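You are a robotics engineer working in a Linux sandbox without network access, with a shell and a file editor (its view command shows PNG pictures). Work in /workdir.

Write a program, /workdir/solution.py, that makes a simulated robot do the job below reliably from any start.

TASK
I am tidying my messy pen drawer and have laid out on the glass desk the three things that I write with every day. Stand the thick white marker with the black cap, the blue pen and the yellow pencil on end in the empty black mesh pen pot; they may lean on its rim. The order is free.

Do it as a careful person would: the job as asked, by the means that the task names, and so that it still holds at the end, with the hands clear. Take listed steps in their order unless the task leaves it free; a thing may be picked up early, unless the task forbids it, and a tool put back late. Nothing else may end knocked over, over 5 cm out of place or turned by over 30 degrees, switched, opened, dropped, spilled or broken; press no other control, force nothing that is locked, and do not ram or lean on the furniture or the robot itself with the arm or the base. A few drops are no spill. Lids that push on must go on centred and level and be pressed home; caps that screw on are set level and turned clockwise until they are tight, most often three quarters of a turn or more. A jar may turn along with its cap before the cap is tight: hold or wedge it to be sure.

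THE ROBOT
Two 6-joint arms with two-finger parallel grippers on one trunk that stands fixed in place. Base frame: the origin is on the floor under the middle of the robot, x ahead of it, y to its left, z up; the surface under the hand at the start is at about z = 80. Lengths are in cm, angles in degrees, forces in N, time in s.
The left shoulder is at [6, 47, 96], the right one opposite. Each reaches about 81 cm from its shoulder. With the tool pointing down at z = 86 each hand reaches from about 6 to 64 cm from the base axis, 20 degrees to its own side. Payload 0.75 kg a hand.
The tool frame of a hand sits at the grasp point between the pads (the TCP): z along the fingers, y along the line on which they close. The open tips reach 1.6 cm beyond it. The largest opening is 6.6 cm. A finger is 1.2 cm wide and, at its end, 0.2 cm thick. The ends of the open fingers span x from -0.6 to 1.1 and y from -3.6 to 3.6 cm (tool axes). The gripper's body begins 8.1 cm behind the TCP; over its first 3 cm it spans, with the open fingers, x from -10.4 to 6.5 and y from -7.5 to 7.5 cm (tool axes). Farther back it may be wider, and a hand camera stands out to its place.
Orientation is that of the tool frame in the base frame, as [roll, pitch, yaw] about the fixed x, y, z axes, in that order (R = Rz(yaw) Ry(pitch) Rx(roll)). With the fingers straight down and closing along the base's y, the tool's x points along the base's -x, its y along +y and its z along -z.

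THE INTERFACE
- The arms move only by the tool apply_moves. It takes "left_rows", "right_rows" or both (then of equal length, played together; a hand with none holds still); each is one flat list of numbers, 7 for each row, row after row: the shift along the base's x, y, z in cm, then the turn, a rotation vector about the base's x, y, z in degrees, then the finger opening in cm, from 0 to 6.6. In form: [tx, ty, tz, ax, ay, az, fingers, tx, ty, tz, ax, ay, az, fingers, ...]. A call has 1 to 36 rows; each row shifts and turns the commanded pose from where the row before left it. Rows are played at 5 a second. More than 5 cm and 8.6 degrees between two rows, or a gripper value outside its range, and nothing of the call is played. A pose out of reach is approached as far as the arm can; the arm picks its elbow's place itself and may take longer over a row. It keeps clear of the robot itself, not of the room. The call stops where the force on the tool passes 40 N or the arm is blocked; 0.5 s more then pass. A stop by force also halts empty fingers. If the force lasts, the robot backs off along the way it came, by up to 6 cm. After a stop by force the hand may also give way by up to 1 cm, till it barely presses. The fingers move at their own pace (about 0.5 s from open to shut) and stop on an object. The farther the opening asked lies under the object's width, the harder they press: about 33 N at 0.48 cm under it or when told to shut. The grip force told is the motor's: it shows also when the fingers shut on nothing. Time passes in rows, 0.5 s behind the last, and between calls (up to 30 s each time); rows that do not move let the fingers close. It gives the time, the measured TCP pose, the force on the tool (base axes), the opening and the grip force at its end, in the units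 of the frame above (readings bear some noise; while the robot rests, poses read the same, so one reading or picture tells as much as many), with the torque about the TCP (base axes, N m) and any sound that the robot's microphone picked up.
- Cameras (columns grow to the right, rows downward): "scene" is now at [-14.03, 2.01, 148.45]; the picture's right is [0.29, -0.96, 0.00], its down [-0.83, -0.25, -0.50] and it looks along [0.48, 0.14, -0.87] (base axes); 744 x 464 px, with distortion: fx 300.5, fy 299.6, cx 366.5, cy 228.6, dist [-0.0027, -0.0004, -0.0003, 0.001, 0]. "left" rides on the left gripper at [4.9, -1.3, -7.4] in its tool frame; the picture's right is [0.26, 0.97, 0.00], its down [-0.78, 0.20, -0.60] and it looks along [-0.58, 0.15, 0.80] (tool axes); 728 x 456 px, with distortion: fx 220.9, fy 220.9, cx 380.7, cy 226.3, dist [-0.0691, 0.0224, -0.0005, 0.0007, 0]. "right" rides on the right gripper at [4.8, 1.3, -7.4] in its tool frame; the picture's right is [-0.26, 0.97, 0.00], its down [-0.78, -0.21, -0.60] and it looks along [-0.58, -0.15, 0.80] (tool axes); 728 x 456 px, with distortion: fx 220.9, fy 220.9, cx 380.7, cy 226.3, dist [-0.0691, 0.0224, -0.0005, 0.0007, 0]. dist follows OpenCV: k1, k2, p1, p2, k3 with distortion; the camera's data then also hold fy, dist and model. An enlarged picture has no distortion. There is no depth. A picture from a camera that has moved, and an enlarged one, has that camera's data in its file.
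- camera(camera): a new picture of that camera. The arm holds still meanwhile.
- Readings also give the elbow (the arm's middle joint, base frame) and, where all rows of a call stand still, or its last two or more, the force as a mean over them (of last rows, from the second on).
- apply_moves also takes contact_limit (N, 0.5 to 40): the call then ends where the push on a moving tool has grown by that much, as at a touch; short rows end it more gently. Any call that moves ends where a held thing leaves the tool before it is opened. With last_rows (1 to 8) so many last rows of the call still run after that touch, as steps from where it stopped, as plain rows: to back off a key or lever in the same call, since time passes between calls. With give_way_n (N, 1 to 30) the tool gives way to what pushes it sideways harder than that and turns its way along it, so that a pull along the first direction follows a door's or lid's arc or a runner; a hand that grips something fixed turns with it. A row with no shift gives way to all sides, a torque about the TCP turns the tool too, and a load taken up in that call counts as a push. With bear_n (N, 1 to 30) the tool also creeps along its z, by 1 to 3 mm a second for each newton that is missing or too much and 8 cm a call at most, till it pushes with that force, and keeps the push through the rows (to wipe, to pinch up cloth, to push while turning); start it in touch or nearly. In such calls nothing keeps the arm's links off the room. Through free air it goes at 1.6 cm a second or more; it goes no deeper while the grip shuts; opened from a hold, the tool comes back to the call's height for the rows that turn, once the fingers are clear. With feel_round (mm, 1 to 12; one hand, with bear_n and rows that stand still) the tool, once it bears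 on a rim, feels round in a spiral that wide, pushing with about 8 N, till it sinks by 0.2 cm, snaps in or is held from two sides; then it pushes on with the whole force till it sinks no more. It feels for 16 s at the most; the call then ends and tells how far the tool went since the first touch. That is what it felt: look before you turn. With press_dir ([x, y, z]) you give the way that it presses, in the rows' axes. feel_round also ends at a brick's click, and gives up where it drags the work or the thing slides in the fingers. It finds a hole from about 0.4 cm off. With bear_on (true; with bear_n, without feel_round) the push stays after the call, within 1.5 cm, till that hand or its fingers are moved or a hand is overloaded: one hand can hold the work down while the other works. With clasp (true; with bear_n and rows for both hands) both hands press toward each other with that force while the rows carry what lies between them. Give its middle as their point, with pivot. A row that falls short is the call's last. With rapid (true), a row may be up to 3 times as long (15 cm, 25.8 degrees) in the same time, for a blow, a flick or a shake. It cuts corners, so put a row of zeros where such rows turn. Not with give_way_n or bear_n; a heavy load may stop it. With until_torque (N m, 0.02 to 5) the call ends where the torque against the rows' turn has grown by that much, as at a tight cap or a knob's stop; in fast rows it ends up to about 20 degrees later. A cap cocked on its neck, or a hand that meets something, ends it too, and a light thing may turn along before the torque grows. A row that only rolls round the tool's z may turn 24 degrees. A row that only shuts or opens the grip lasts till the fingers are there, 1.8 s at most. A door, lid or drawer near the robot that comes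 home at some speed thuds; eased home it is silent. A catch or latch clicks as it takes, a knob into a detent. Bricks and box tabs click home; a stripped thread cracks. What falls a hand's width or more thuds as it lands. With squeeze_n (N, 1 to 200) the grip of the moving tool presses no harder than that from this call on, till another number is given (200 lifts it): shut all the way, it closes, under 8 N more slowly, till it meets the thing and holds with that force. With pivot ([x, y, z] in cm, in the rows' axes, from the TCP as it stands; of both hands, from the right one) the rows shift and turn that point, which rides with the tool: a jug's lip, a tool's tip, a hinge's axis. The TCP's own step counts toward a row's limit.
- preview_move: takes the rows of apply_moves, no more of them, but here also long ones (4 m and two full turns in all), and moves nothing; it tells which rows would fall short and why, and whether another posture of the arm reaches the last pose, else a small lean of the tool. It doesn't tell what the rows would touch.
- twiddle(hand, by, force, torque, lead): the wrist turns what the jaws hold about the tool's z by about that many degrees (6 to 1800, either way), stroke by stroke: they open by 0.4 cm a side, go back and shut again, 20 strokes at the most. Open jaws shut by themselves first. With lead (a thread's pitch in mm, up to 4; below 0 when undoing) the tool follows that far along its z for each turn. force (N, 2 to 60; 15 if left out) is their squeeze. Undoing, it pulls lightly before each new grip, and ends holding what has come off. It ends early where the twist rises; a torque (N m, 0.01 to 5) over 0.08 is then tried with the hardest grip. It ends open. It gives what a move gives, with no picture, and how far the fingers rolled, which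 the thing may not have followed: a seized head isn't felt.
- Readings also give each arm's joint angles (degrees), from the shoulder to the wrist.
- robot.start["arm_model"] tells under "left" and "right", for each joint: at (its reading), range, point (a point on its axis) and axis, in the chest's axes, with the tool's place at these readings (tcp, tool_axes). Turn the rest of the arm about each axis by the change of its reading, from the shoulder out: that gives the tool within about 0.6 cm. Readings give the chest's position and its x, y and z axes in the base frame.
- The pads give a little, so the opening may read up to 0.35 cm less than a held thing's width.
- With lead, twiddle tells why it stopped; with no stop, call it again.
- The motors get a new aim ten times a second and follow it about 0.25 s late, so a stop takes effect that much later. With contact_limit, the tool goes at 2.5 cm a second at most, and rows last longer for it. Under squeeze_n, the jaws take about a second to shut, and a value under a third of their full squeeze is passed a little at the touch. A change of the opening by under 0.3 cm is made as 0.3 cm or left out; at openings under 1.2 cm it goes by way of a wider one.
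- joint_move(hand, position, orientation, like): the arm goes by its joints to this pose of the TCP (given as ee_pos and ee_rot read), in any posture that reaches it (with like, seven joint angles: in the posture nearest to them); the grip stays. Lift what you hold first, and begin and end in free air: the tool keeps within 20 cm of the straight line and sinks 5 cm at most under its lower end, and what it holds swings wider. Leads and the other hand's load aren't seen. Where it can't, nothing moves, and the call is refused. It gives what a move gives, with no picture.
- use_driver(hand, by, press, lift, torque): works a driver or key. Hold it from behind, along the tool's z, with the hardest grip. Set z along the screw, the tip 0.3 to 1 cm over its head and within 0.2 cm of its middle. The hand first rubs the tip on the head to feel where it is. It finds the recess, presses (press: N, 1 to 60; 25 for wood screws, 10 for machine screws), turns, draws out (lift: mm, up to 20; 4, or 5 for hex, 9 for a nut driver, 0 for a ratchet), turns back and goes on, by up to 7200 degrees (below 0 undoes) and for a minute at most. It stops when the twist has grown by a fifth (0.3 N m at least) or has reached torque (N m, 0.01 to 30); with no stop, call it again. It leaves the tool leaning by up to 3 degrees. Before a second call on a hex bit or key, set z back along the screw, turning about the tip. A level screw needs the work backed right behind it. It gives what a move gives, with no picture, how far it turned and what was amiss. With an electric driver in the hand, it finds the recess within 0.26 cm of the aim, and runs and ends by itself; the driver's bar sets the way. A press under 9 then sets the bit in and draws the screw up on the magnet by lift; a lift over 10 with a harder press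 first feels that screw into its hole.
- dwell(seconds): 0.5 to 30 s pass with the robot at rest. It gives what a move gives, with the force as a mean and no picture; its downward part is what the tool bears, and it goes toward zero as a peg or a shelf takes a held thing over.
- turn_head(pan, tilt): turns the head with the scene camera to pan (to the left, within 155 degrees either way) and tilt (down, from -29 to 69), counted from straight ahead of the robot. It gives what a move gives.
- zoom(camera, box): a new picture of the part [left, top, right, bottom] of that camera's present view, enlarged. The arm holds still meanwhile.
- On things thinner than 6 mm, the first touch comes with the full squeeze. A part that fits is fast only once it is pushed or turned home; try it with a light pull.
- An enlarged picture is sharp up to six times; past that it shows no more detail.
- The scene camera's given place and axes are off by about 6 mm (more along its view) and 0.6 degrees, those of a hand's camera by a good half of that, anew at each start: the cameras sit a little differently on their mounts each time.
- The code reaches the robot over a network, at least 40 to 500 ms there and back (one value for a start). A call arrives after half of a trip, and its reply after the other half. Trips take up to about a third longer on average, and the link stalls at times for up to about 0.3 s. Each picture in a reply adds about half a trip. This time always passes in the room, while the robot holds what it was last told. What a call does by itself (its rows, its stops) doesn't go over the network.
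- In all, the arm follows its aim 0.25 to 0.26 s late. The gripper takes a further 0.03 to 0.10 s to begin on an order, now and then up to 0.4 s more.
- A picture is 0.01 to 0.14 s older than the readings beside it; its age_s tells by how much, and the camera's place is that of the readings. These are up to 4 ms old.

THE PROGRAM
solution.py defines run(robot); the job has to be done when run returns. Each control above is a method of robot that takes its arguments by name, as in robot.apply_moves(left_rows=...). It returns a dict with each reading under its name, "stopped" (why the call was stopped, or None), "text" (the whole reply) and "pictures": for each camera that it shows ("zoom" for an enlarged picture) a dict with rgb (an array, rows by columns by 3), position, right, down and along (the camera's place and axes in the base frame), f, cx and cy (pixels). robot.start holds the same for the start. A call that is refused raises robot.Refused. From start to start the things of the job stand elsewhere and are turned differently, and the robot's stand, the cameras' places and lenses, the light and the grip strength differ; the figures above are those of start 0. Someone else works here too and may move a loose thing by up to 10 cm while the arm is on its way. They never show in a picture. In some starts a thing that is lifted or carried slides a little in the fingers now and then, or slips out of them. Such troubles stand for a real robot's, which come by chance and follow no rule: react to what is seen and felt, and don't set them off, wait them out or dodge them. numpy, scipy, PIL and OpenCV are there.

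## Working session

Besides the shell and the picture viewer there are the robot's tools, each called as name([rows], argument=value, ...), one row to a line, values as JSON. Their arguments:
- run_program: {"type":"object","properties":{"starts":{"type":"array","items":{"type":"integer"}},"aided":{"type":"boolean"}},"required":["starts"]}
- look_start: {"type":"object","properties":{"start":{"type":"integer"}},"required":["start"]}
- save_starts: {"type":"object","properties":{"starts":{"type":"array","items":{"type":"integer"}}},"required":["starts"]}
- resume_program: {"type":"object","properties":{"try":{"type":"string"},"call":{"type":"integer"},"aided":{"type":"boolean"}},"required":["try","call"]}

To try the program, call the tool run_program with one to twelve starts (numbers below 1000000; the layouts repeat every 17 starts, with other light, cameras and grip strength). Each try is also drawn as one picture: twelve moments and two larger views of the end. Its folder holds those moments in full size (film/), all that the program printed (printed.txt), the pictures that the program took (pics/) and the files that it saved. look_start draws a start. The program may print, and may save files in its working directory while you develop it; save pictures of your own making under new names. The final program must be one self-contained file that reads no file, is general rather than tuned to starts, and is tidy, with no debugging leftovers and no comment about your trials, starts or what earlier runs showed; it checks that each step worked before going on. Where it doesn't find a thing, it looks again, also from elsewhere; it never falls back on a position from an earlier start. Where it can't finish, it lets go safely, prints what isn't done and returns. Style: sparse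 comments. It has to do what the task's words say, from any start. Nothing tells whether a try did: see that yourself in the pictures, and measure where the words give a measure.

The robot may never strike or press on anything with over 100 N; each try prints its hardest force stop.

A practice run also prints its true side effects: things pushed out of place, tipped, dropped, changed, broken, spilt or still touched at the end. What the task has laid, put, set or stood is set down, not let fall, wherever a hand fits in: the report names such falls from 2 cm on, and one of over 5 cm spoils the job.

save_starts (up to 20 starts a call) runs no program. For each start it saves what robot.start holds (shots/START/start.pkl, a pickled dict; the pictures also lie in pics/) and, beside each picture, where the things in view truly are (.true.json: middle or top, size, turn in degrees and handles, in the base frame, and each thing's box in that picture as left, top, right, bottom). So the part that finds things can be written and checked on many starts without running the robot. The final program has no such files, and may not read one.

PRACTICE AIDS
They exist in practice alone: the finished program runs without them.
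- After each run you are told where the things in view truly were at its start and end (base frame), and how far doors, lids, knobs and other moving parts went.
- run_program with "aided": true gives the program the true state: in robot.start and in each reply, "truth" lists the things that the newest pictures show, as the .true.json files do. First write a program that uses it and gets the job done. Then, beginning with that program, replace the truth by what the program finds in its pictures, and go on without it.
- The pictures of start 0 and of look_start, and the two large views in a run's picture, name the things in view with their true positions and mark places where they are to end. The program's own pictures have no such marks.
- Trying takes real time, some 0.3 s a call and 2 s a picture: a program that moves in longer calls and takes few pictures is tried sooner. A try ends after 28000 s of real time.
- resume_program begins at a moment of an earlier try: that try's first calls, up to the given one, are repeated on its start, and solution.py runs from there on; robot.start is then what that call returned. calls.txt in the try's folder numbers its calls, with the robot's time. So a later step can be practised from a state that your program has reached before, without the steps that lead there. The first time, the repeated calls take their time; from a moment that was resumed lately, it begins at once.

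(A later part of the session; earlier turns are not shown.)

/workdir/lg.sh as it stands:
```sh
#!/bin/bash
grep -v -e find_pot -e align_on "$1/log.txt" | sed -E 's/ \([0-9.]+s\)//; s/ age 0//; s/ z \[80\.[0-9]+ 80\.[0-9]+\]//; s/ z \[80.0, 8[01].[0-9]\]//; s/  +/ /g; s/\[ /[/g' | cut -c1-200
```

run_program(starts=[1,3,6,7,8,9,10,11,12,13,14,15], aided=true)

```text
start 1: the program ran to its end; ended at 469 s after 299 calls; force stops 0; side effects: none; picture: runs/013_start1/film.png
truly, at the start (base frame, cm): marker pen middle [32.0, -6.0, 80.9], turned 2.0 degrees; pen pot top [50.8, -0.1, 80.4], turned -96.0 degrees; pencil middle [27.1, 9.8, 80.4], turned 48.0 degrees; rubber-grip pen middle [47.0, -21.9, 80.5], turned 4.0 degrees; pen pot middle [50.8, -0.1, 84.9], turned -96.0 degrees; computer mouse middle [58.0, 17.0, 82.2], turned -82.0 degrees; mouse mat middle [57.5, 16.5, 80.2], turned -90.0 degrees
truly, at the end (base frame, cm): marker pen middle [51.6, -0.8, 86.6], turned -112.0 degrees; pen pot top [50.9, 0.0, 80.4], turned -96.0 degrees; pencil middle [48.6, 0.6, 87.9], turned 40.0 degrees; rubber-grip pen middle [51.3, 1.1, 86.3], turned -175.0 degrees; keyboard middle [60.0, 51.5, 81.3], turned -88.0 degrees; computer mouse middle [58.0, 17.0, 82.2], turned -82.0 degrees
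truly, parts that move: yellow order book cover turns from 0 (shut) to 185 (open) degrees: -0 at the start, -0 to -0 on the way, -0 at the end; phone side button slides from 0 (shut) to 1 (open) mm: -0 at the start, -0 to -0 on the way, -0 at the end; computer power button slides from 0 (shut) to 2 (open) mm: -0 at the start, -0 to -0 on the way, -0 at the end; dial turns from 0 (shut) to 355 (open) degrees: 0 at the start, 0 to 0 on the way, 0 at the end; red hardback notebook cover turns from 0 (shut) to 185 (open) degrees: -0 at the start, -0 to -0 on the way, -0 at the end; maroon notebook cover turns from 0 (shut) to 180 (open) degrees: 0 at the start, 0 to 0 on the way, 0 at the end; top drawer slides from 0 (shut) to 300 (open) mm: 0 at the start, 0 to 0 on the way, 0 at the end
Setback: the marker is not where it was seen.
Setback: the pencil could not be lined up with the pot.
Setback: the pencil left the fingers.
All three stand in the pot.

start 3: the program ran to its end; ended at 294 s after 199 calls; force stops 0; side effects: none; picture: runs/013_start3/film.png
truly, at the start (base frame, cm): marker pen middle [45.7, -23.4, 80.9], turned -112.0 degrees; pen pot top [44.9, -7.9, 80.4], turned -123.0 degrees; pencil middle [45.8, 12.3, 80.4], turned -125.0 degrees; rubber-grip pen middle [61.3, -18.6, 80.5], turned -159.0 degrees; pen pot middle [44.9, -7.9, 84.9], turned -123.0 degrees; computer mouse middle [63.0, 17.0, 82.2], turned -82.0 degrees; mouse mat middle [62.5, 16.5, 80.2], turned -90.0 degrees
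truly, at the end (base frame, cm): marker pen middle [45.7, -7.5, 86.6], turned 84.0 degrees; pen pot top [44.9, -7.9, 80.4], turned -123.0 degrees; pencil middle [43.3, -8.4, 87.5], turned 39.0 degrees; rubber-grip pen middle [44.4, -9.9, 87.0], turned -69.0 degrees; pen pot middle [44.9, -7.9, 84.9], turned -123.0 degrees
truly, parts that move: yellow order book cover turns from 0 (shut) to 185 (open) degrees: -0 at the start, -0 to -0 on the way, -0 at the end; top drawer slides from 0 (shut) to 300 (open) mm: 0 at the start, 0 to 0 on the way, 0 at the end; dial turns from 0 (shut) to 355 (open) degrees: 0 at the start, 0 to 0 on the way, 0 at the end; computer power button slides from 0 (shut) to 2 (open) mm: -0 at the start, -0 to -0 on the way, -0 at the end; phone side button slides from 0 (shut) to 1 (open) mm: -0 at the start, -0 to -0 on the way, -0 at the end; maroon notebook cover turns from 0 (shut) to 180 (open) degrees: 0 at the start, 0 to 0 on the way, 0 at the end; red hardback notebook cover turns from 0 (shut) to 185 (open) degrees: -0 at the start, -0 to -0 on the way, -0 at the end; lilac notebook cover turns from 0 (shut) to 180 (open) degrees: 0 at the start, 0 to 0 on the way, 0 at the end
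All three stand in the pot.

start 6: the program ran to its end; ended at 294 s after 200 calls; force stops 0; side effects: none; picture: runs/013_start6/film.png
truly, at the start (base frame, cm): marker pen middle [22.6, -10.2, 80.9], turned 89.0 degrees; pen pot top [38.4, -6.7, 80.4], turned 62.0 degrees; pencil middle [29.6, 3.2, 80.4], turned 18.0 degrees; rubber-grip pen middle [52.2, -9.9, 80.5], turned 137.0 degrees; pen pot middle [38.4, -6.7, 84.9], turned 62.0 degrees; computer mouse middle [58.0, 12.0, 82.2], turned -82.0 degrees; mouse mat middle [57.5, 11.5, 80.2], turned -90.0 degrees; dial middle [73.0, 14.0, 84.8], turned to 0.0 degrees (shut 0.0, open 355.0)
truly, at the end (base frame, cm): marker pen middle [38.9, -6.3, 86.5], turned 60.0 degrees; pen pot top [38.4, -6.7, 80.4], turned 62.0 degrees; pencil middle [37.1, -8.2, 87.7], turned 87.0 degrees; rubber-grip pen middle [39.9, -6.9, 86.4], turned -120.0 degrees; pen pot middle [38.4, -6.7, 84.9], turned 62.0 degrees; keyboard middle [60.0, 46.5, 81.3], turned -88.0 degrees
truly, parts that move: dial turns from 0 (shut) to 355 (open) degrees: 0 at the start, 0 to 0 on the way, 0 at the end; yellow order book cover turns from 0 (shut) to 185 (open) degrees: -0 at the start, -0 to -0 on the way, -0 at the end; computer power button slides from 0 (shut) to 2 (open) mm: -0 at the start, -0 to -0 on the way, -0 at the end; phone side button slides from 0 (shut) to 1 (open) mm: -0 at the start, -0 to -0 on the way, -0 at the end
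All three stand in the pot.

start 7: the program ran to its end; ended at 300 s after 185 calls; force stops 0; side effects: none; picture: runs/013_start7/film.png
truly, at the start (base frame, cm): marker pen middle [27.4, -30.6, 80.9], turned -17.0 degrees; pen pot top [41.4, -3.8, 80.4], turned 97.0 degrees; pencil middle [22.5, 17.2, 80.4], turned 94.0 degrees; rubber-grip pen middle [48.4, -15.6, 80.5], turned 175.0 degrees; pen pot middle [41.4, -3.8, 84.9], turned 97.0 degrees; computer mouse middle [58.0, 12.0, 82.2], turned -82.0 degrees; mouse mat middle [57.5, 11.5, 80.2], turned -90.0 degrees; mobile phone middle [70.0, -9.3, 80.5], turned -115.0 degrees; dial middle [73.0, 14.0, 84.8], turned to 0.0 degrees (shut 0.0, open 355.0); timer middle [73.0, 14.0, 81.7], turned -100.0 degrees
truly, at the end (base frame, cm): marker pen middle [41.7, -3.4, 86.5], turned 90.0 degrees; pen pot top [41.4, -3.9, 80.4], turned 97.0 degrees; pencil middle [43.1, -5.2, 87.7], turned 97.0 degrees; rubber-grip pen middle [40.1, -3.4, 86.4], turned -90.0 degrees; keyboard middle [60.0, 46.5, 81.3], turned -88.0 degrees; pen pot middle [41.4, -3.9, 84.9], turned 97.0 degrees
truly, parts that move: dial turns from 0 (shut) to 355 (open) degrees: 0 at the start, 0 to 0 on the way, 0 at the end; yellow order book cover turns from 0 (shut) to 185 (open) degrees: -0 at the start, -0 to -0 on the way, -0 at the end; computer power button slides from 0 (shut) to 2 (open) mm: -0 at the start, -0 to -0 on the way, -0 at the end; phone side button slides from 0 (shut) to 1 (open) mm: -0 at the start, -0 to -0 on the way, -0 at the end
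All three stand in the pot.

start 8: the program ran to its end; ended at 273 s after 179 calls; force stops 0; side effects: none; picture: runs/013_start8/film.png
truly, at the start (base frame, cm): marker pen middle [44.3, -28.9, 80.9], turned 62.0 degrees; pen pot top [43.9, -7.9, 80.4], turned 13.0 degrees; pencil middle [32.2, 0.9, 80.4], turned 115.0 degrees; rubber-grip pen middle [57.0, -19.2, 80.5], turned -152.0 degrees; pen pot middle [43.9, -7.9, 84.9], turned 13.0 degrees; computer mouse middle [63.0, 12.0, 82.2], turned -82.0 degrees; mouse mat middle [62.5, 11.5, 80.2], turned -90.0 degrees
truly, at the end (base frame, cm): marker pen middle [43.3, -6.6, 86.8], turned -66.0 degrees; pen pot top [43.9, -7.8, 80.4], turned 13.0 degrees; pencil middle [43.5, -10.7, 88.7], turned -70.0 degrees; rubber-grip pen middle [45.0, -7.0, 86.5], turned 107.0 degrees; pen pot middle [43.9, -7.8, 84.9], turned 13.0 degrees
truly, parts that move: yellow order book cover turns from 0 (shut) to 185 (open) degrees: -0 at the start, -0 to -0 on the way, -0 at the end; top drawer slides from 0 (shut) to 300 (open) mm: 0 at the start, 0 to 0 on the way, 0 at the end; dial turns from 0 (shut) to 355 (open) degrees: 0 at the start, 0 to 0 on the way, 0 at the end; computer power button slides from 0 (shut) to 2 (open) mm: -0 at the start, -0 to -0 on the way, -0 at the end; maroon notebook cover turns from 0 (shut) to 180 (open) degrees: 0 at the start, 0 to 0 on the way, 0 at the end; red hardback notebook cover turns from 0 (shut) to 185 (open) degrees: -0 at the start, -0 to -0 on the way, -0 at the end; phone side button slides from 0 (shut) to 1 (open) mm: -0 at the start, -0 to -0 on the way, -0 at the end
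All three stand in the pot.

start 9: the program ran to its end; ended at 350 s after 191 calls; force stops 0; side effects: none; picture: runs/013_start9/film.png
truly, at the start (base frame, cm): marker pen middle [25.8, -29.2, 80.9], turned -58.0 degrees; pen pot top [39.5, -9.2, 80.4], turned -28.0 degrees; pencil middle [28.2, 11.7, 80.4], turned -64.0 degrees; rubber-grip pen middle [49.6, -24.7, 80.5], turned -165.0 degrees; pen pot middle [39.5, -9.2, 84.9], turned -28.0 degrees; computer mouse middle [58.0, 7.0, 82.2], turned -82.0 degrees; mouse mat middle [57.5, 6.5, 80.2], turned -90.0 degrees
truly, at the end (base frame, cm): marker pen middle [38.7, -8.5, 86.6], turned -109.0 degrees; pen pot top [39.4, -9.3, 80.4], turned -28.0 degrees; pencil middle [40.7, -11.0, 87.8], turned -96.0 degrees; rubber-grip pen middle [40.2, -8.9, 86.3], turned 74.0 degrees; pen pot middle [39.4, -9.3, 84.9], turned -28.0 degrees; keyboard middle [60.0, 41.5, 81.3], turned -88.0 degrees
truly, parts that move: yellow order book cover turns from 0 (shut) to 185 (open) degrees: -0 at the start, -0 to -0 on the way, -0 at the end; dial turns from 0 (shut) to 355 (open) degrees: 0 at the start, 0 to 0 on the way, 0 at the end; computer power button slides from 0 (shut) to 2 (open) mm: -0 at the start, -0 to -0 on the way, -0 at the end; phone side button slides from 0 (shut) to 1 (open) mm: -0 at the start, -0 to -0 on the way, -0 at the end; maroon notebook cover turns from 0 (shut) to 180 (open) degrees: 0 at the start, 0 to 0 on the way, 0 at the end; red hardback notebook cover turns from 0 (shut) to 185 (open) degrees: -0 at the start, -0 to -0 on the way, -0 at the end; top drawer slides from 0 (shut) to 300 (open) mm: 0 at the start, 0 to 0 on the way, 0 at the end
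Setback: the marker is not where it was seen.
Setback: the pencil is not where it was seen.
All three stand in the pot.

start 10: the program ran to its end; ended at 353 s after 184 calls; force stops 0; side effects: none; picture: runs/013_start10/film.png
truly, at the start (base frame, cm): marker pen middle [32.0, -31.6, 80.9], turned -101.0 degrees; pen pot top [27.4, -11.3, 80.4], turned 124.0 degrees; pencil middle [35.8, -2.9, 80.4], turned 171.0 degrees; rubber-grip pen middle [46.7, -13.7, 80.5], turned 173.0 degrees; pen pot middle [27.4, -11.3, 84.9], turned 124.0 degrees; computer mouse middle [58.0, 7.0, 82.2], turned -82.0 degrees; mouse mat middle [57.5, 6.5, 80.2], turned -90.0 degrees; dial middle [73.0, 9.0, 84.8], turned to 0.0 degrees (shut 0.0, open 355.0); timer middle [73.0, 9.0, 81.7], turned -100.0 degrees; mobile phone middle [70.0, -14.3, 80.5], turned -115.0 degrees
truly, at the end (base frame, cm): marker pen middle [27.9, -9.8, 86.9], turned 85.0 degrees; pen pot top [27.4, -11.3, 80.4], turned 123.0 degrees; pencil middle [29.0, -10.3, 87.7], turned 65.0 degrees; rubber-grip pen middle [27.6, -12.2, 86.3], turned -35.0 degrees; pen pot middle [27.4, -11.3, 84.9], turned 123.0 degrees; keyboard middle [60.0, 41.5, 81.3], turned -88.0 degrees
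truly, parts that move: dial turns from 0 (shut) to 355 (open) degrees: 0 at the start, 0 to 0 on the way, 0 at the end; yellow order book cover turns from 0 (shut) to 185 (open) degrees: -0 at the start, -0 to -0 on the way, -0 at the end
Setback: the pencil is not where it was seen.
All three stand in the pot.

start 11: the program ran to its end; ended at 335 s after 193 calls; force stops 0; side effects: none; picture: runs/013_start11/film.png
truly, at the start (base frame, cm): marker pen middle [25.7, -16.6, 80.9], turned -154.0 degrees; pen pot top [36.9, 2.0, 80.4], turned -85.0 degrees; pencil middle [38.5, 18.7, 80.4], turned -62.0 degrees; rubber-grip pen middle [46.9, -15.1, 80.5], turned -28.0 degrees; pen pot middle [36.9, 2.0, 84.9], turned -85.0 degrees; computer mouse middle [58.0, 12.0, 82.2], turned -82.0 degrees; mouse mat middle [57.5, 11.5, 80.2], turned -90.0 degrees; dial middle [73.0, 14.0, 84.8], turned to 0.0 degrees (shut 0.0, open 355.0); mobile phone middle [70.0, -9.3, 80.5], turned -115.0 degrees; timer middle [73.0, 14.0, 81.7], turned -100.0 degrees
truly, at the end (base frame, cm): marker pen middle [35.8, 3.2, 86.9], turned -56.0 degrees; pen pot top [36.9, 2.1, 80.4], turned -85.0 degrees; pencil middle [38.8, 1.6, 87.8], turned -49.0 degrees; rubber-grip pen middle [37.2, 1.1, 86.3], turned 46.0 degrees; keyboard middle [60.0, 46.5, 81.3], turned -88.0 degrees; pen pot middle [36.9, 2.1, 84.9], turned -85.0 degrees
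truly, parts that move: dial turns from 0 (shut) to 355 (open) degrees: 0 at the start, 0 to 0 on the way, 0 at the end; yellow order book cover turns from 0 (shut) to 185 (open) degrees: -0 at the start, -0 to -0 on the way, -0 at the end; computer power button slides from 0 (shut) to 2 (open) mm: -0 at the start, -0 to -0 on the way, -0 at the end; phone side button slides from 0 (shut) to 1 (open) mm: -0 at the start, -0 to -0 on the way, -0 at the end
Setback: the pencil has been moved.
All three stand in the pot.

start 12: the program ran to its end; ended at 284 s after 173 calls; force stops 0; side effects: none; picture: runs/013_start12/film.png
truly, at the start (base frame, cm): marker pen middle [34.9, -30.6, 80.9], turned 99.0 degrees; pen pot top [31.0, -4.7, 80.4], turned 106.0 degrees; pencil middle [36.2, 12.1, 80.4], turned -134.0 degrees; rubber-grip pen middle [47.6, -15.3, 80.5], turned 39.0 degrees; pen pot middle [31.0, -4.7, 84.9], turned 106.0 degrees; computer mouse middle [58.0, 12.0, 82.2], turned -82.0 degrees; mouse mat middle [57.5, 11.5, 80.2], turned -90.0 degrees; mobile phone middle [70.0, -9.2, 80.5], turned -115.0 degrees; dial middle [73.0, 14.0, 84.8], turned to 0.0 degrees (shut 0.0, open 355.0); timer middle [73.0, 14.0, 81.7], turned -100.0 degrees
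truly, at the end (base frame, cm): marker pen middle [31.0, -3.3, 86.9], turned -102.0 degrees; pen pot top [31.0, -4.7, 80.4], turned 106.0 degrees; pencil middle [29.5, -5.9, 87.7], turned 83.0 degrees; rubber-grip pen middle [32.0, -4.4, 86.4], turned -104.0 degrees; pen pot middle [31.0, -4.7, 84.9], turned 106.0 degrees; keyboard middle [60.0, 46.5, 81.3], turned -88.0 degrees
truly, parts that move: dial turns from 0 (shut) to 355 (open) degrees: 0 at the start, 0 to 0 on the way, 0 at the end; yellow order book cover turns from 0 (shut) to 185 (open) degrees: -0 at the start, -0 to -0 on the way, -0 at the end; top drawer slides from 0 (shut) to 300 (open) mm: 0 at the start, 0 to 0 on the way, 0 at the end; computer power button slides from 0 (shut) to 2 (open) mm: -0 at the start, -0 to -0 on the way, -0 at the end
All three stand in the pot.

start 13: the program ran to its end; ended at 268 s after 180 calls; force stops 0; side effects: none; picture: runs/013_start13/film.png
truly, at the start (base frame, cm): marker pen middle [35.4, -31.1, 80.9], turned -44.0 degrees; pen pot top [38.4, -1.7, 80.4], turned 143.0 degrees; pencil middle [28.1, 17.1, 80.4], turned -176.0 degrees; rubber-grip pen middle [45.0, -17.4, 80.5], turned 172.0 degrees; pen pot middle [38.4, -1.7, 84.9], turned 143.0 degrees; computer mouse middle [58.0, 12.0, 82.2], turned -82.0 degrees; mouse mat middle [57.5, 11.5, 80.2], turned -90.0 degrees; dial middle [73.0, 14.0, 84.8], turned to 0.0 degrees (shut 0.0, open 355.0); timer middle [73.0, 14.0, 81.7], turned -100.0 degrees; mobile phone middle [70.0, -9.2, 80.5], turned -115.0 degrees
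truly, at the end (base frame, cm): marker pen middle [38.4, -0.5, 86.8], turned 99.0 degrees; pen pot top [38.3, -1.7, 80.4], turned 143.0 degrees; pencil middle [38.9, -4.1, 88.0], turned 157.0 degrees; rubber-grip pen middle [37.3, -1.5, 86.4], turned 111.0 degrees; pen pot middle [38.3, -1.7, 84.9], turned 143.0 degrees; keyboard middle [60.0, 46.5, 81.3], turned -88.0 degrees
truly, parts that move: dial turns from 0 (shut) to 355 (open) degrees: 0 at the start, 0 to 0 on the way, 0 at the end; yellow order book cover turns from 0 (shut) to 185 (open) degrees: -0 at the start, -0 to -0 on the way, -0 at the end; top drawer slides from 0 (shut) to 300 (open) mm: 0 at the start, 0 to 0 on the way, 0 at the end; computer power button slides from 0 (shut) to 2 (open) mm: -0 at the start, -0 to -0 on the way, -0 at the end; phone side button slides from 0 (shut) to 1 (open) mm: -0 at the start, -0 to -0 on the way, -0 at the end
All three stand in the pot.

start 14: the program ran to its end; ended at 370 s after 233 calls; force stops 0; side effects: none; picture: runs/013_start14/film.png
truly, at the start (base frame, cm): marker pen middle [29.8, -19.3, 80.9], turned -123.0 degrees; pen pot top [42.1, 4.4, 80.4], turned -102.0 degrees; pencil middle [34.9, 20.3, 80.4], turned -25.0 degrees; rubber-grip pen middle [52.5, -10.3, 80.5], turned -61.0 degrees; pen pot middle [42.1, 4.4, 84.9], turned -102.0 degrees; computer mouse middle [63.0, 12.0, 82.2], turned -82.0 degrees; mouse mat middle [62.5, 11.5, 80.2], turned -90.0 degrees
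truly, at the end (base frame, cm): marker pen middle [42.4, 3.1, 86.9], turned 116.0 degrees; pen pot top [42.2, 4.6, 80.4], turned -103.0 degrees; pencil middle [40.1, 5.7, 87.9], turned -164.0 degrees; rubber-grip pen middle [41.5, 5.2, 86.4], turned -165.0 degrees; pen pot middle [42.2, 4.6, 84.9], turned -103.0 degrees
truly, parts that move: yellow order book cover turns from 0 (shut) to 185 (open) degrees: -0 at the start, -0 to -0 on the way, -0 at the end; dial turns from 0 (shut) to 355 (open) degrees: 0 at the start, 0 to 0 on the way, 0 at the end; computer power button slides from 0 (shut) to 2 (open) mm: -0 at the start, -0 to -0 on the way, -0 at the end; phone side button slides from 0 (shut) to 1 (open) mm: -0 at the start, -0 to -0 on the way, -0 at the end
Setback: the marker is not where it was seen.
Setback: the pencil left the fingers.
All three stand in the pot.

start 15: the program ran to its end; ended at 265 s after 168 calls; force stops 0; side effects: none; picture: runs/013_start15/film.png
truly, at the start (base frame, cm): marker pen middle [31.7, -15.7, 80.9], turned -9.0 degrees; pen pot top [28.2, -4.7, 80.4], turned -21.0 degrees; pencil middle [33.1, 15.8, 80.4], turned -100.0 degrees; rubber-grip pen middle [47.0, -29.5, 80.5], turned -21.0 degrees; pen pot middle [28.2, -4.7, 84.9], turned -21.0 degrees; computer mouse middle [58.0, 12.0, 82.2], turned -82.0 degrees; mouse mat middle [57.5, 11.5, 80.2], turned -90.0 degrees; dial middle [73.0, 14.0, 84.8], turned to 0.0 degrees (shut 0.0, open 355.0); mobile phone middle [70.0, -9.3, 80.5], turned -115.0 degrees; timer middle [73.0, 14.0, 81.7], turned -100.0 degrees
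truly, at the end (base frame, cm): marker pen middle [29.1, -3.1, 87.0], turned 79.0 degrees; pen pot top [28.2, -4.6, 80.4], turned -21.0 degrees; pencil middle [26.6, -5.7, 87.7], turned 71.0 degrees; rubber-grip pen middle [28.1, -5.6, 86.3], turned 145.0 degrees; pen pot middle [28.2, -4.6, 84.9], turned -21.0 degrees; keyboard middle [60.0, 46.5, 81.3], turned -88.0 degrees
truly, parts that move: dial turns from 0 (shut) to 355 (open) degrees: 0 at the start, 0 to 0 on the way, 0 at the end; yellow order book cover turns from 0 (shut) to 185 (open) degrees: -0 at the start, -0 to -0 on the way, -0 at the end; phone side button slides from 0 (shut) to 1 (open) mm: -0 at the start, -0 to -0 on the way, -0 at the end; top drawer slides from 0 (shut) to 300 (open) mm: 0 at the start, 0 to 0 on the way, 0 at the end
All three stand in the pot.
```

```bash
cd /workdir && python3 summ.py '013*'; ./lg.sh runs/013_start8 | tail -12; for s in 9 10 11 14; do echo == $s; ./lg.sh runs/013_start$s | grep -B4 TROUBLE | cut -c1-150; done
```

```text
013_start1 r(0,-1,28,0,0) !27.8 marker is not where it was see r(1,-1,28,0,0) r(0,-1,20,0,0) l(0,-1,28,0,0) !312.7 pencil could not be lined up w l(0,-1,28,0,0) !379.6 pencil left the fingers l(0,-1,28,0,0) | pot moved 0.1 up 0.0 | pot:0.51(47) al:0.60(7) held:0.12(18) standing:0.37(6)
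013_start3 r(1,-1,28,0,0) r(1,-1,28,0,-9) l(0,-1,28,0,0) | pot moved 0.0 up 0.0 | pot:0.60(32) al:0.47(3) held:0.50(17) standing:0.55(6)
013_start6 r(1,-1,20,0,0) r(0,-1,10,-16,0) r(0,-1,28,0,0) | pot moved 0.0 up 0.0 | pot:0.28(30) al:0.55(3) held:0.55(13) standing:0.38(6)
013_start7 r(1,-1,28,0,0) r(0,-1,0,-8,0) r(0,-1,28,0,0) | pot moved 0.1 up 0.0 | pot:0.30(29) al:0.57(3) held:0.52(12) standing:0.45(6)
013_start8 r(0,-1,28,0,0) r(1,-1,28,0,-9) r(1,-1,0,8,0) | pot moved 0.1 up 0.0 | pot:0.27(29) al:0.43(3) held:0.55(13) standing:0.46(6)
013_start9 r(0,-1,28,0,0) !28.7 marker is not where it was see r(0,-1,28,0,0) r(1,-1,20,0,0) r(1,1,28,0,0) !242.6 pencil is not where it was see r(1,1,28,0,0) | pot moved 0.3 up 0.0 | pot:0.57(30) al:0.45(3) held:0.45(12) standing:0.48(6)
013_start10 r(1,-1,28,0,0) r(1,1,20,0,0) r(0,-1,10,-8,0) !226.8 pencil is not where it was see r(1,-1,28,8,0) | pot moved 0.0 up 0.0 | pot:0.29(30) al:0.54(3) held:0.62(12) standing:0.63(6)
013_start11 r(0,-1,28,0,0) r(0,-1,20,0,0) l(0,-1,10,0,0) !225.8 pencil has been moved l(1,-1,28,0,0) | pot moved 0.1 up 0.0 | pot:0.51(29) al:0.49(3) held:0.59(12) standing:0.47(6)
013_start12 r(0,-1,28,0,0) r(0,1,20,0,0) l(0,-1,28,0,0) | pot moved 0.0 up 0.0 | pot:0.51(28) al:0.60(3) held:0.51(13) standing:0.49(6)
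013_start13 r(1,-1,28,0,0) r(1,-1,28,0,0) l(0,-1,28,0,0) | pot moved 0.1 up 0.0 | pot:0.45(28) al:0.48(3) held:0.35(12) standing:0.47(6)
013_start14 r(0,-1,20,0,0) !25.3 marker is not where it was see r(0,-1,28,0,0) r(1,-1,28,-8,0) l(0,-1,10,0,0) !264.2 pencil left the fingers l(1,-1,10,0,0) | pot moved 0.2 up 0.0 | pot:0.67(37) al:0.58(5) held:0.30(14) standing:0.28(9)
013_start15 r(1,-1,28,0,0) r(0,-1,28,0,0) l(0,-1,28,0,0) | pot moved 0.1 up 0.0 | pot:0.49(27) al:0.56(3) held:0.62(12) standing:0.58(6)
 218.9 fingers right 0.0 0.53 call 144
 220.9 #72 plan_insertion cost 3.9 foot [-2.4 0. 0.49] up [0.11 -0.19 0.97] z [-0.19 0.96 0.21]
 232.2 #76 fit_held pencil [45.15 -11.93 105.93] yaw -60 z [97.56 114.3 ] 0.80 shift [0.86 -0.47 -0.24 0.07 -0.19 -0.07] true [45.2, -11.8, 105.9] yaw -61.0 z [97.5, 114.4]
 232.2 #77 plan_insertion cost 4.0 foot [-2.4 0. 0.49] up [0.11 -0.19 0.97] z [-0.14 0.96 0.23]
 237.1 #79 fit_held pencil [43.63 -12.44 103.47] yaw -64 z [95.07 111.87] 0.89 shift [-0.01 0.1 -0.1 -0.3 0.17 -0.06] true [43.9, -12.4, 103.5] yaw -61.0 z [95.0, 112.0]
 241.1 #81 fit_held pencil [43.38 -11.73 99.51] yaw -56 z [91.14 107.88] 0.93 shift [-0.09 0.02 -0.11 0.25 0.12 -0.13] true [43.5, -11.8, 99.5] yaw -58.0 z [91.0, 108.0]
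 244.3 #83 fit_held pencil [42.69 -10.57 93.96] yaw -62 z [85.61 102.3 ] 0.63 shift [-0.14 0.07 0.32 -0.05 -0.18 0.25] true [42.9, -10.5, 93.6] yaw -63.0 z [85.1, 102.0]
 252.7 touch right True from 95.08 to [42.94 -11.83 94.26] limit 2.3 target [42.77 -11.79 93.99]
 257.3 fingers right 2.0 2.03 call 174
 266.1 #85 fit_standing marker [43.46 -6.54 86.75] yaw -63 z [92.81 80.69] 0.62 true [43.3, -6.6, 86.8] yaw -66.0 z [80.2, 93.5]
 266.1 #86 fit_standing blue pen [44.33 -6.56 87.29] yaw 101 z [81.56 93.02] 0.46 true [45.0, -7.0, 86.5] yaw 107.0 z [80.1, 92.8]
 266.1 #87 fit_standing pencil [43.14 -10.67 89.21] yaw -68 z [81.06 97.36] 0.92 true [43.5, -10.7, 88.7] yaw -70.0 z [80.4, 97.0]
== 9
 25.0 #6 fit_lying marker [26.62 -28.88 80.87] yaw -57 0.79 true [25.8, -29.2, 80.9] yaw -58.0
 25.0 #7 fit_lying marker [24.37 -25.4 80.87] yaw 123 0.44 true [25.8, -29.2, 80.9] yaw -58.0
 25.0 #9 fit_lying marker [24.89 -28.7 80.87] yaw -64 0.46 true [25.8, -29.2, 80.9] yaw -58.0
 28.7 #10 fit_lying marker [25.64 -31.92 80.87] yaw -54 0.35 true [25.9, -35.6, 80.9] yaw -63.0
 28.7 TROUBLE the marker is not where it was seen
--
 224.0 #66 fit_standing blue pen [40.89 -8.69 86.68] yaw 80 z [81.11 92.25] 0.52 true [40.3, -8.9, 86.3] yaw 74.0 z [80.1, 92.5]
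 230.9 #68 find_lying pencil [28.96 12.01 80.38] yaw -64 [0.96 0.81 0.48 0.46] true [28.2, 11.7, 80.4] yaw -64.0
 230.9 #69 plan_grasp right Grasp(top=1, side=1, tilt=28, roll=0, skew=0)
 242.6 #70 fit_lying pencil [28.82 11.07 80.38] yaw -64 0.40 true [28.2, 11.7, 80.4] yaw -64.0
 242.6 TROUBLE the pencil is not where it was seen
== 10
 222.7 #60 fit_lying pencil [35.94 -2.35 80.38] yaw 172 0.88 true [35.8, -2.9, 80.4] yaw 171.0
 222.7 #61 fit_lying pencil [35.75 -2.43 80.38] yaw -7 0.62 true [35.8, -2.9, 80.4] yaw 171.0
 222.7 #63 fit_lying pencil [36.6 -2.64 80.38] yaw 171 0.58 true [35.8, -2.9, 80.4] yaw 171.0
 226.8 #64 fit_lying pencil [33.59 0.13 80.38] yaw 176 0.16 true [35.4, 5.7, 80.4] yaw 169.0 z [79.9, 80.9]
 226.8 TROUBLE the pencil is not where it was seen
== 11
 223.6 #64 fit_lying pencil [39.83 20.96 80.38] yaw -56 0.44 true [37.0, 25.1, 80.4] yaw -61.0
 223.6 #65 fit_lying pencil [37.35 24.5 80.38] yaw 124 0.56 true [37.0, 25.1, 80.4] yaw -61.0
 225.8 #66 fit_lying pencil [37.21 25.03 80.38] yaw -56 0.84 true [37.0, 25.1, 80.4] yaw -61.0
 225.8 #67 fit_lying pencil [37.62 24.54 80.38] yaw 123 0.70 true [37.0, 25.1, 80.4] yaw -61.0
 225.8 TROUBLE the pencil has been moved
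== 14
 22.2 #6 fit_lying marker [30.82 -19.73 80.87] yaw -118 0.92 true [29.8, -19.3, 80.9] yaw -123.0
 22.2 #7 fit_lying marker [32.68 -16.17 80.87] yaw 63 0.45 true [29.8, -19.3, 80.9] yaw -123.0
 22.2 #9 fit_lying marker [29.79 -18.73 80.87] yaw -122 0.88 true [29.8, -19.3, 80.9] yaw -123.0
 25.3 #10 fit_lying marker [28.53 -21.19 80.87] yaw -116 0.36 true [31.9, -24.1, 80.9] yaw -120.0 z [79.8, 82.1]
 25.3 TROUBLE the marker is not where it was seen
--
 256.7 touch left True from 82.77 to [29.82 23.72 81.54] limit 3.3 target [29.75 23.75 81.67]
 259.7 #85 fit_lying pencil [34.54 22.05 80.38] yaw -20 0.77 true [34.9, 20.3, 80.4] yaw -25.0
 259.7 #86 fit_lying pencil [35.07 21.88 80.38] yaw 161 0.53 true [34.9, 20.3, 80.4] yaw -25.0
 261.8 fingers left 0.0 0.6 call 165
 264.2 TROUBLE the pencil left the fingers
```

View /workdir/runs/013_start8/film.png

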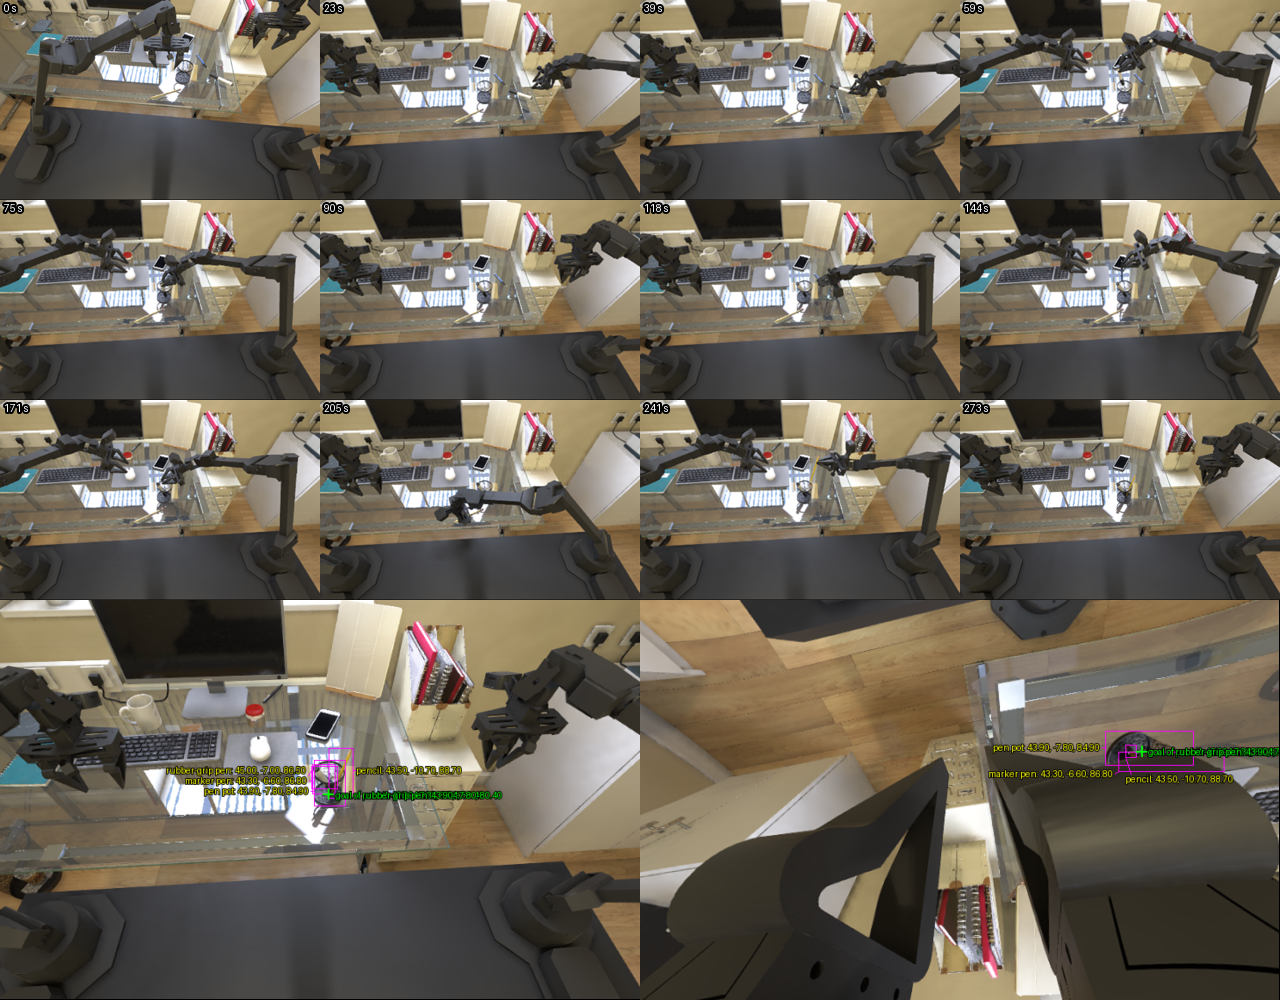

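```bash
cd /workdir && for s in 1 13 14; do grep -E "fit_held" runs/013_start$s/log.txt | grep -E "\] 0\.([0-3][0-9]|4[0-4]) shift" | sed -E 's/ \([0-9.]+s\)//; s/  +/ /g; s/\[ /[/g' | sed "s/^/$s/" | cut -c1-200; done; for s in 6 7 8 10; do grep -A1 -E "find_pot.*\] 0\.[0-3][0-9] true" runs/013_start$s/log.txt | cut -c1-70; done; grep plan_ins runs/013_start1/log.txt | tail -7
```

```text
1 112.0 #40 fit_held marker [50.95 -2.61 97.73] yaw -141 z [91.1 104.35] 0.40 shift [0.19 -0.41 -0.25 -0.22 0.61 -0.14] true [50.6, -2.9, 97.5] yaw -112.0 z [90.6, 104.4] age 0
1 189.8 #62 fit_held blue pen [51.13 0.41 104.92] yaw 173 z [112.01 97.83] 0.21 shift [1.49 1.56 0.3 0.79 0.55 0.28] true [49.4, -0.3, 104.8] yaw 82.0 z [97.6, 111.9] age 0
1 286.3 #95 fit_held pencil [47.81 -5.03 107.47] yaw -40 z [115.37 99.57] 0.32 shift [-0.75 0.14 1.59 1.62 -6.29 2.65] true [47.9, -6.0, 104.3] yaw -59.0 z [96.6, 112.0] age 0
1 298.5 #101 fit_held pencil [47.36 -3.89 107.82] yaw -40 z [115.76 99.88] 0.33 shift [-0.3 -0.02 1.44 1.37 -6.16 2.32] true [47.3, -4.9, 104.9] yaw -58.0 z [97.3, 112.6] age 0
1 312.7 #107 fit_held pencil [44.65 -1.58 109.88] yaw 82 z [118.43 101.34] 0.12 shift [0.17 -1.07 2.06 -3.55 -1.34 1.56] true [49.8, -2.5, 109.1] yaw -7.0 z [103.0, 115.2] age 0
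13 153.9 #54 fit_held blue pen [36.68 -1.56 92.81] yaw 108 z [85.94 99.69] 0.35 shift [0.56 -0.19 0.06 -0.41 0.02 -0.03] true [37.0, -0.6, 92.5] yaw 98.0 z [85.5, 99.6] age 0
14 172.2 #56 fit_held blue pen [41.85 8. 104.52] yaw -146 z [97.54 111.5 ] 0.44 shift [0.37 1.52 -1.31 -0.53 -0.84 -1.46] true [41.9, 7.8, 104.9] yaw -150.0 z [97.8, 112.1] age 0
14 177.5 #59 fit_held blue pen [38.73 3.74 102.75] yaw -116 z [95.91 109.6 ] 0.30 shift [-0.49 0.11 0.3 0.6 -1.73 0.14] true [38.7, 4.1, 103.0] yaw -157.0 z [95.9, 110.1] age 0
  23.5 #8 find_pot [30.7  -1.95] 0.35 true [38.4, -6.7, 84.9] (0.1s)
  23.5 #9 find_pot [38.94 -6.88] 0.28 true [38.4, -6.7, 84.9] (0.0s)
  23.5 #10 fit_lying marker [22.89 -9.63 80.87] yaw 90 z [80.87 80.87]
--
  42.4 #15 find_pot [38.94 -6.31] 0.38 true [38.4, -6.7, 84.9] (0.2s)
  42.4 #16 plan_insertion cost 2.8 foot [ 0.  -1.2  0.6] up [0.   0.22
--
 217.8 #65 find_pot [31.31  0.12] 0.35 true [38.4, -6.7, 84.9] (0.1s)
 217.8 #66 find_pot [38.81 -6.13] 0.34 true [38.4, -6.7, 84.9] (0.0s)
 217.8 #67 fit_lying pencil [29.77  3.86 80.38] yaw 20 z [80.38 80.38]
 218.5 #62 find_pot [38.06  7.12] 0.37 true [41.4, -3.9, 84.9] (0.1s)
 218.5 #63 find_pot [41.44 -3.63] 0.30 true [41.4, -3.9, 84.9] (0.0s)
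 218.5 #64 fit_lying pencil [22.33 17.95 80.38] yaw 95 z [80.38 80.38]
--
 237.5 #69 find_pot [32.19  6.56] 0.39 true [41.4, -3.9, 84.9] (0.1s)
 237.5 #70 find_pot [40.75 -2.88] 0.36 true [41.4, -3.9, 84.9] (0.0s)
 237.5 #71 plan_insertion cost 5.9 foot [2.4  0.9  0.49] up [-0.   -0.
 194.4 #64 find_pot [35.06  1.44] 0.31 true [43.9, -7.9, 84.9] (0.1s)
 194.4 #65 find_pot [43.5  -7.87] 0.27 true [43.9, -7.9, 84.9] (0.0s)
 194.4 #66 fit_lying pencil [31.94  0.9  80.38] yaw 117 z [80.38 80.38
--
 220.9 #71 find_pot [43.75 -7.87] 0.38 true [43.9, -7.9, 84.9] (0.2s)
 220.9 #72 plan_insertion cost 3.9 foot [-2.4   0.    0.49] up [ 0.11 
 285.4 #76 find_pot [23.24 -9.19] 0.29 true [27.4, -11.3, 84.9] (0.2s)
 285.4 #77 find_pot [ 28.49 -11.07] 0.30 true [27.4, -11.3, 84.9] (0.0
 285.4 #78 plan_insertion cost 4.8 foot [ 1.5  -2.1   0.49] up [0.11 0
 189.8 #64 plan_insertion cost 14.2 foot [-1.5   1.5   0.45] up [-0.05 -0.09  0.99] z [-0.1   0.96 -0.26] (0.1s)
 205.9 #69 plan_insertion cost 13.9 foot [-1.5   1.5   0.45] up [-0.05 -0.09  0.99] z [-0.12  0.96 -0.24] (0.1s)
 276.6 #91 plan_insertion cost 4.3 foot [-0.3   2.1   0.49] up [-0.19 -0.11  0.97] z [ 0.24 -0.81 -0.53] (0.0s)
 286.3 #97 plan_insertion cost 8.3 foot [-0.3   2.1   0.49] up [-0.19 -0.11  0.97] z [ 0.24 -0.81 -0.53] (0.0s)
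 298.5 #103 plan_insertion cost 9.2 foot [-0.3   2.1   0.49] up [-0.19 -0.11  0.97] z [ 0.91 -0.27 -0.33] (0.0s)
 415.4 #131 plan_insertion cost 4.5 foot [-0.3   2.1   0.49] up [-0.19 -0.11  0.97] z [ 0.24 -0.81 -0.53] (0.0s)
 425.1 #136 plan_insertion cost 4.5 foot [-0.3   2.1   0.49] up [-0.19 -0.11  0.97] z [ 0.24 -0.81 -0.54] (0.0s)
```

```bash
cd /workdir && python3 show.py 2 runs/013_start1/d062* runs/013_start1/d095* runs/013_start14/d059* runs/013_start13/d054*; ./lg.sh runs/013_start1 | awk '$1>180 && $1<345' | cut -c1-190
```

```text
 189.8 #62 fit_held blue pen [51.13 0.41 104.92] yaw 173 z [112.01 97.83] 0.21 shift [1.49 1.56 0.3 0.79 0.55 0.28] true [49.4, -0.3, 104.8] yaw 82.0 z [97.6, 111.9]
 189.8 #64 plan_insertion cost 14.2 foot [-1.5 1.5 0.45] up [-0.05 -0.09 0.99] z [-0.1 0.96 -0.26]
 205.9 #68 fit_held blue pen [51.12 -1.13 103.29] yaw 49 z [110.36 96.21] 0.61 shift [1.41 -0.32 0.02 1.63 -0.68 0. ] true [49.4, -1.1, 102.8] yaw 70.0 z [95.6, 109.9]
 205.9 #69 plan_insertion cost 13.9 foot [-1.5 1.5 0.45] up [-0.05 -0.09 0.99] z [-0.12 0.96 -0.24]
 210.6 #71 fit_held blue pen [49.66 -0.47 102.34] yaw 90 z [109.41 95.27] 0.63 shift [0.11 0.07 0.2 -0.6 0.07 0.18] true [48.1, -0.4, 101.9] yaw 74.0 z [94.8, 109.1]
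 215.7 #73 fit_held blue pen [49.81 -0.13 98.26] yaw 71 z [105.31 91.22] 0.54 shift [-0.11 -0.12 -0.02 -0.29 0.29 0.02] true [48.4, -0.1, 97.7] yaw 52.0 z [90.6, 104.9]
 220.0 #75 fit_held blue pen [50.17 0.16 92.15] yaw 36 z [99.21 85.09] 0.71 shift [-0.31 0.16 -0.09 0.22 -0.19 -0.07] true [48.8, 0.2, 91.7] yaw 38.0 z [84.6, 98.8]
 226.5 touch right True from 94.36 to [49.37 -0.74 94.29] limit 3.1 target [49.27 -0.62 92.39]
 236.9 fingers right 2.4 2.38 call 149
 244.6 #77 fit_standing marker [52.66 -0.95 86.73] yaw -111 z [80.95 92.51] 0.60 true [51.5, -0.7, 86.6] yaw -110.0 z [80.1, 93.0]
 244.6 #78 fit_standing blue pen [50.37 -1.6 87.6 ] yaw 100 z [94.35 80.85] 0.68 true [49.0, -1.4, 87.1] yaw 91.0 z [80.1, 94.1]
 250.6 #80 find_lying pencil [28.23 10.1 80.38] yaw 48 [0.8 0.38 0.26 0.26] true [27.1, 9.8, 80.4] yaw 48.0
 250.6 #81 plan_grasp left Grasp(top=0, side=-1, tilt=28, roll=0, skew=0)
 261.1 #82 fit_lying pencil [26.18 9.47 80.38] yaw 51 1.00 true [27.1, 9.8, 80.4] yaw 48.0
 261.1 #83 fit_lying pencil [26.26 9.45 80.38] yaw -131 0.47 true [27.1, 9.8, 80.4] yaw 48.0
 261.1 #85 fit_lying pencil [28.19 10.06 80.38] yaw 48 0.43 true [27.1, 9.8, 80.4] yaw 48.0
 263.8 #86 fit_lying pencil [25.87 9.19 80.38] yaw 52 0.87 true [27.1, 9.8, 80.4] yaw 48.0
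 263.8 #87 fit_lying pencil [26.03 9.45 80.38] yaw -128 0.61 true [27.1, 9.8, 80.4] yaw 48.0
 271.5 touch left True from 82.69 to [22.41 4.78 81.67] limit 3.2 target [22.45 4.76 81.67]
 272.5 #88 fit_lying pencil [25.82 9.12 80.38] yaw 52 0.77 true [27.1, 9.8, 80.4] yaw 48.0
 272.5 #89 fit_lying pencil [26.14 9.54 80.38] yaw -128 0.53 true [27.1, 9.8, 80.4] yaw 48.0
 274.6 fingers left 0.0 0.68 call 170
 276.6 #91 plan_insertion cost 4.3 foot [-0.3 2.1 0.49] up [-0.19 -0.11 0.97] z [0.24 -0.81 -0.53]
 286.3 #95 fit_held pencil [47.81 -5.03 107.47] yaw -40 z [115.37 99.57] 0.32 shift [-0.75 0.14 1.59 1.62 -6.29 2.65] true [47.9, -6.0, 104.3] yaw -59.0 z [96.6, 112.0]
 286.3 #97 plan_insertion cost 8.3 foot [-0.3 2.1 0.49] up [-0.19 -0.11 0.97] z [0.24 -0.81 -0.53]
 298.5 #101 fit_held pencil [47.36 -3.89 107.82] yaw -40 z [115.76 99.88] 0.33 shift [-0.3 -0.02 1.44 1.37 -6.16 2.32] true [47.3, -4.9, 104.9] yaw -58.0 z [97.3, 112.6]
 298.5 #103 plan_insertion cost 9.2 foot [-0.3 2.1 0.49] up [-0.19 -0.11 0.97] z [0.91 -0.27 -0.33]
 312.7 #107 fit_held pencil [44.65 -1.58 109.88] yaw 82 z [118.43 101.34] 0.12 shift [0.17 -1.07 2.06 -3.55 -1.34 1.56] true [49.8, -2.5, 109.1] yaw -7.0 z [103.0, 115.2]
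 312.7 TROUBLE the pencil could not be lined up with the pot
 339.0 touch left True from 86.06 to [22.43 4.79 81.74] limit 6.9 target [22.41 4.83 81.67]
 343.6 fingers left 2.2 2.16 call 218
```

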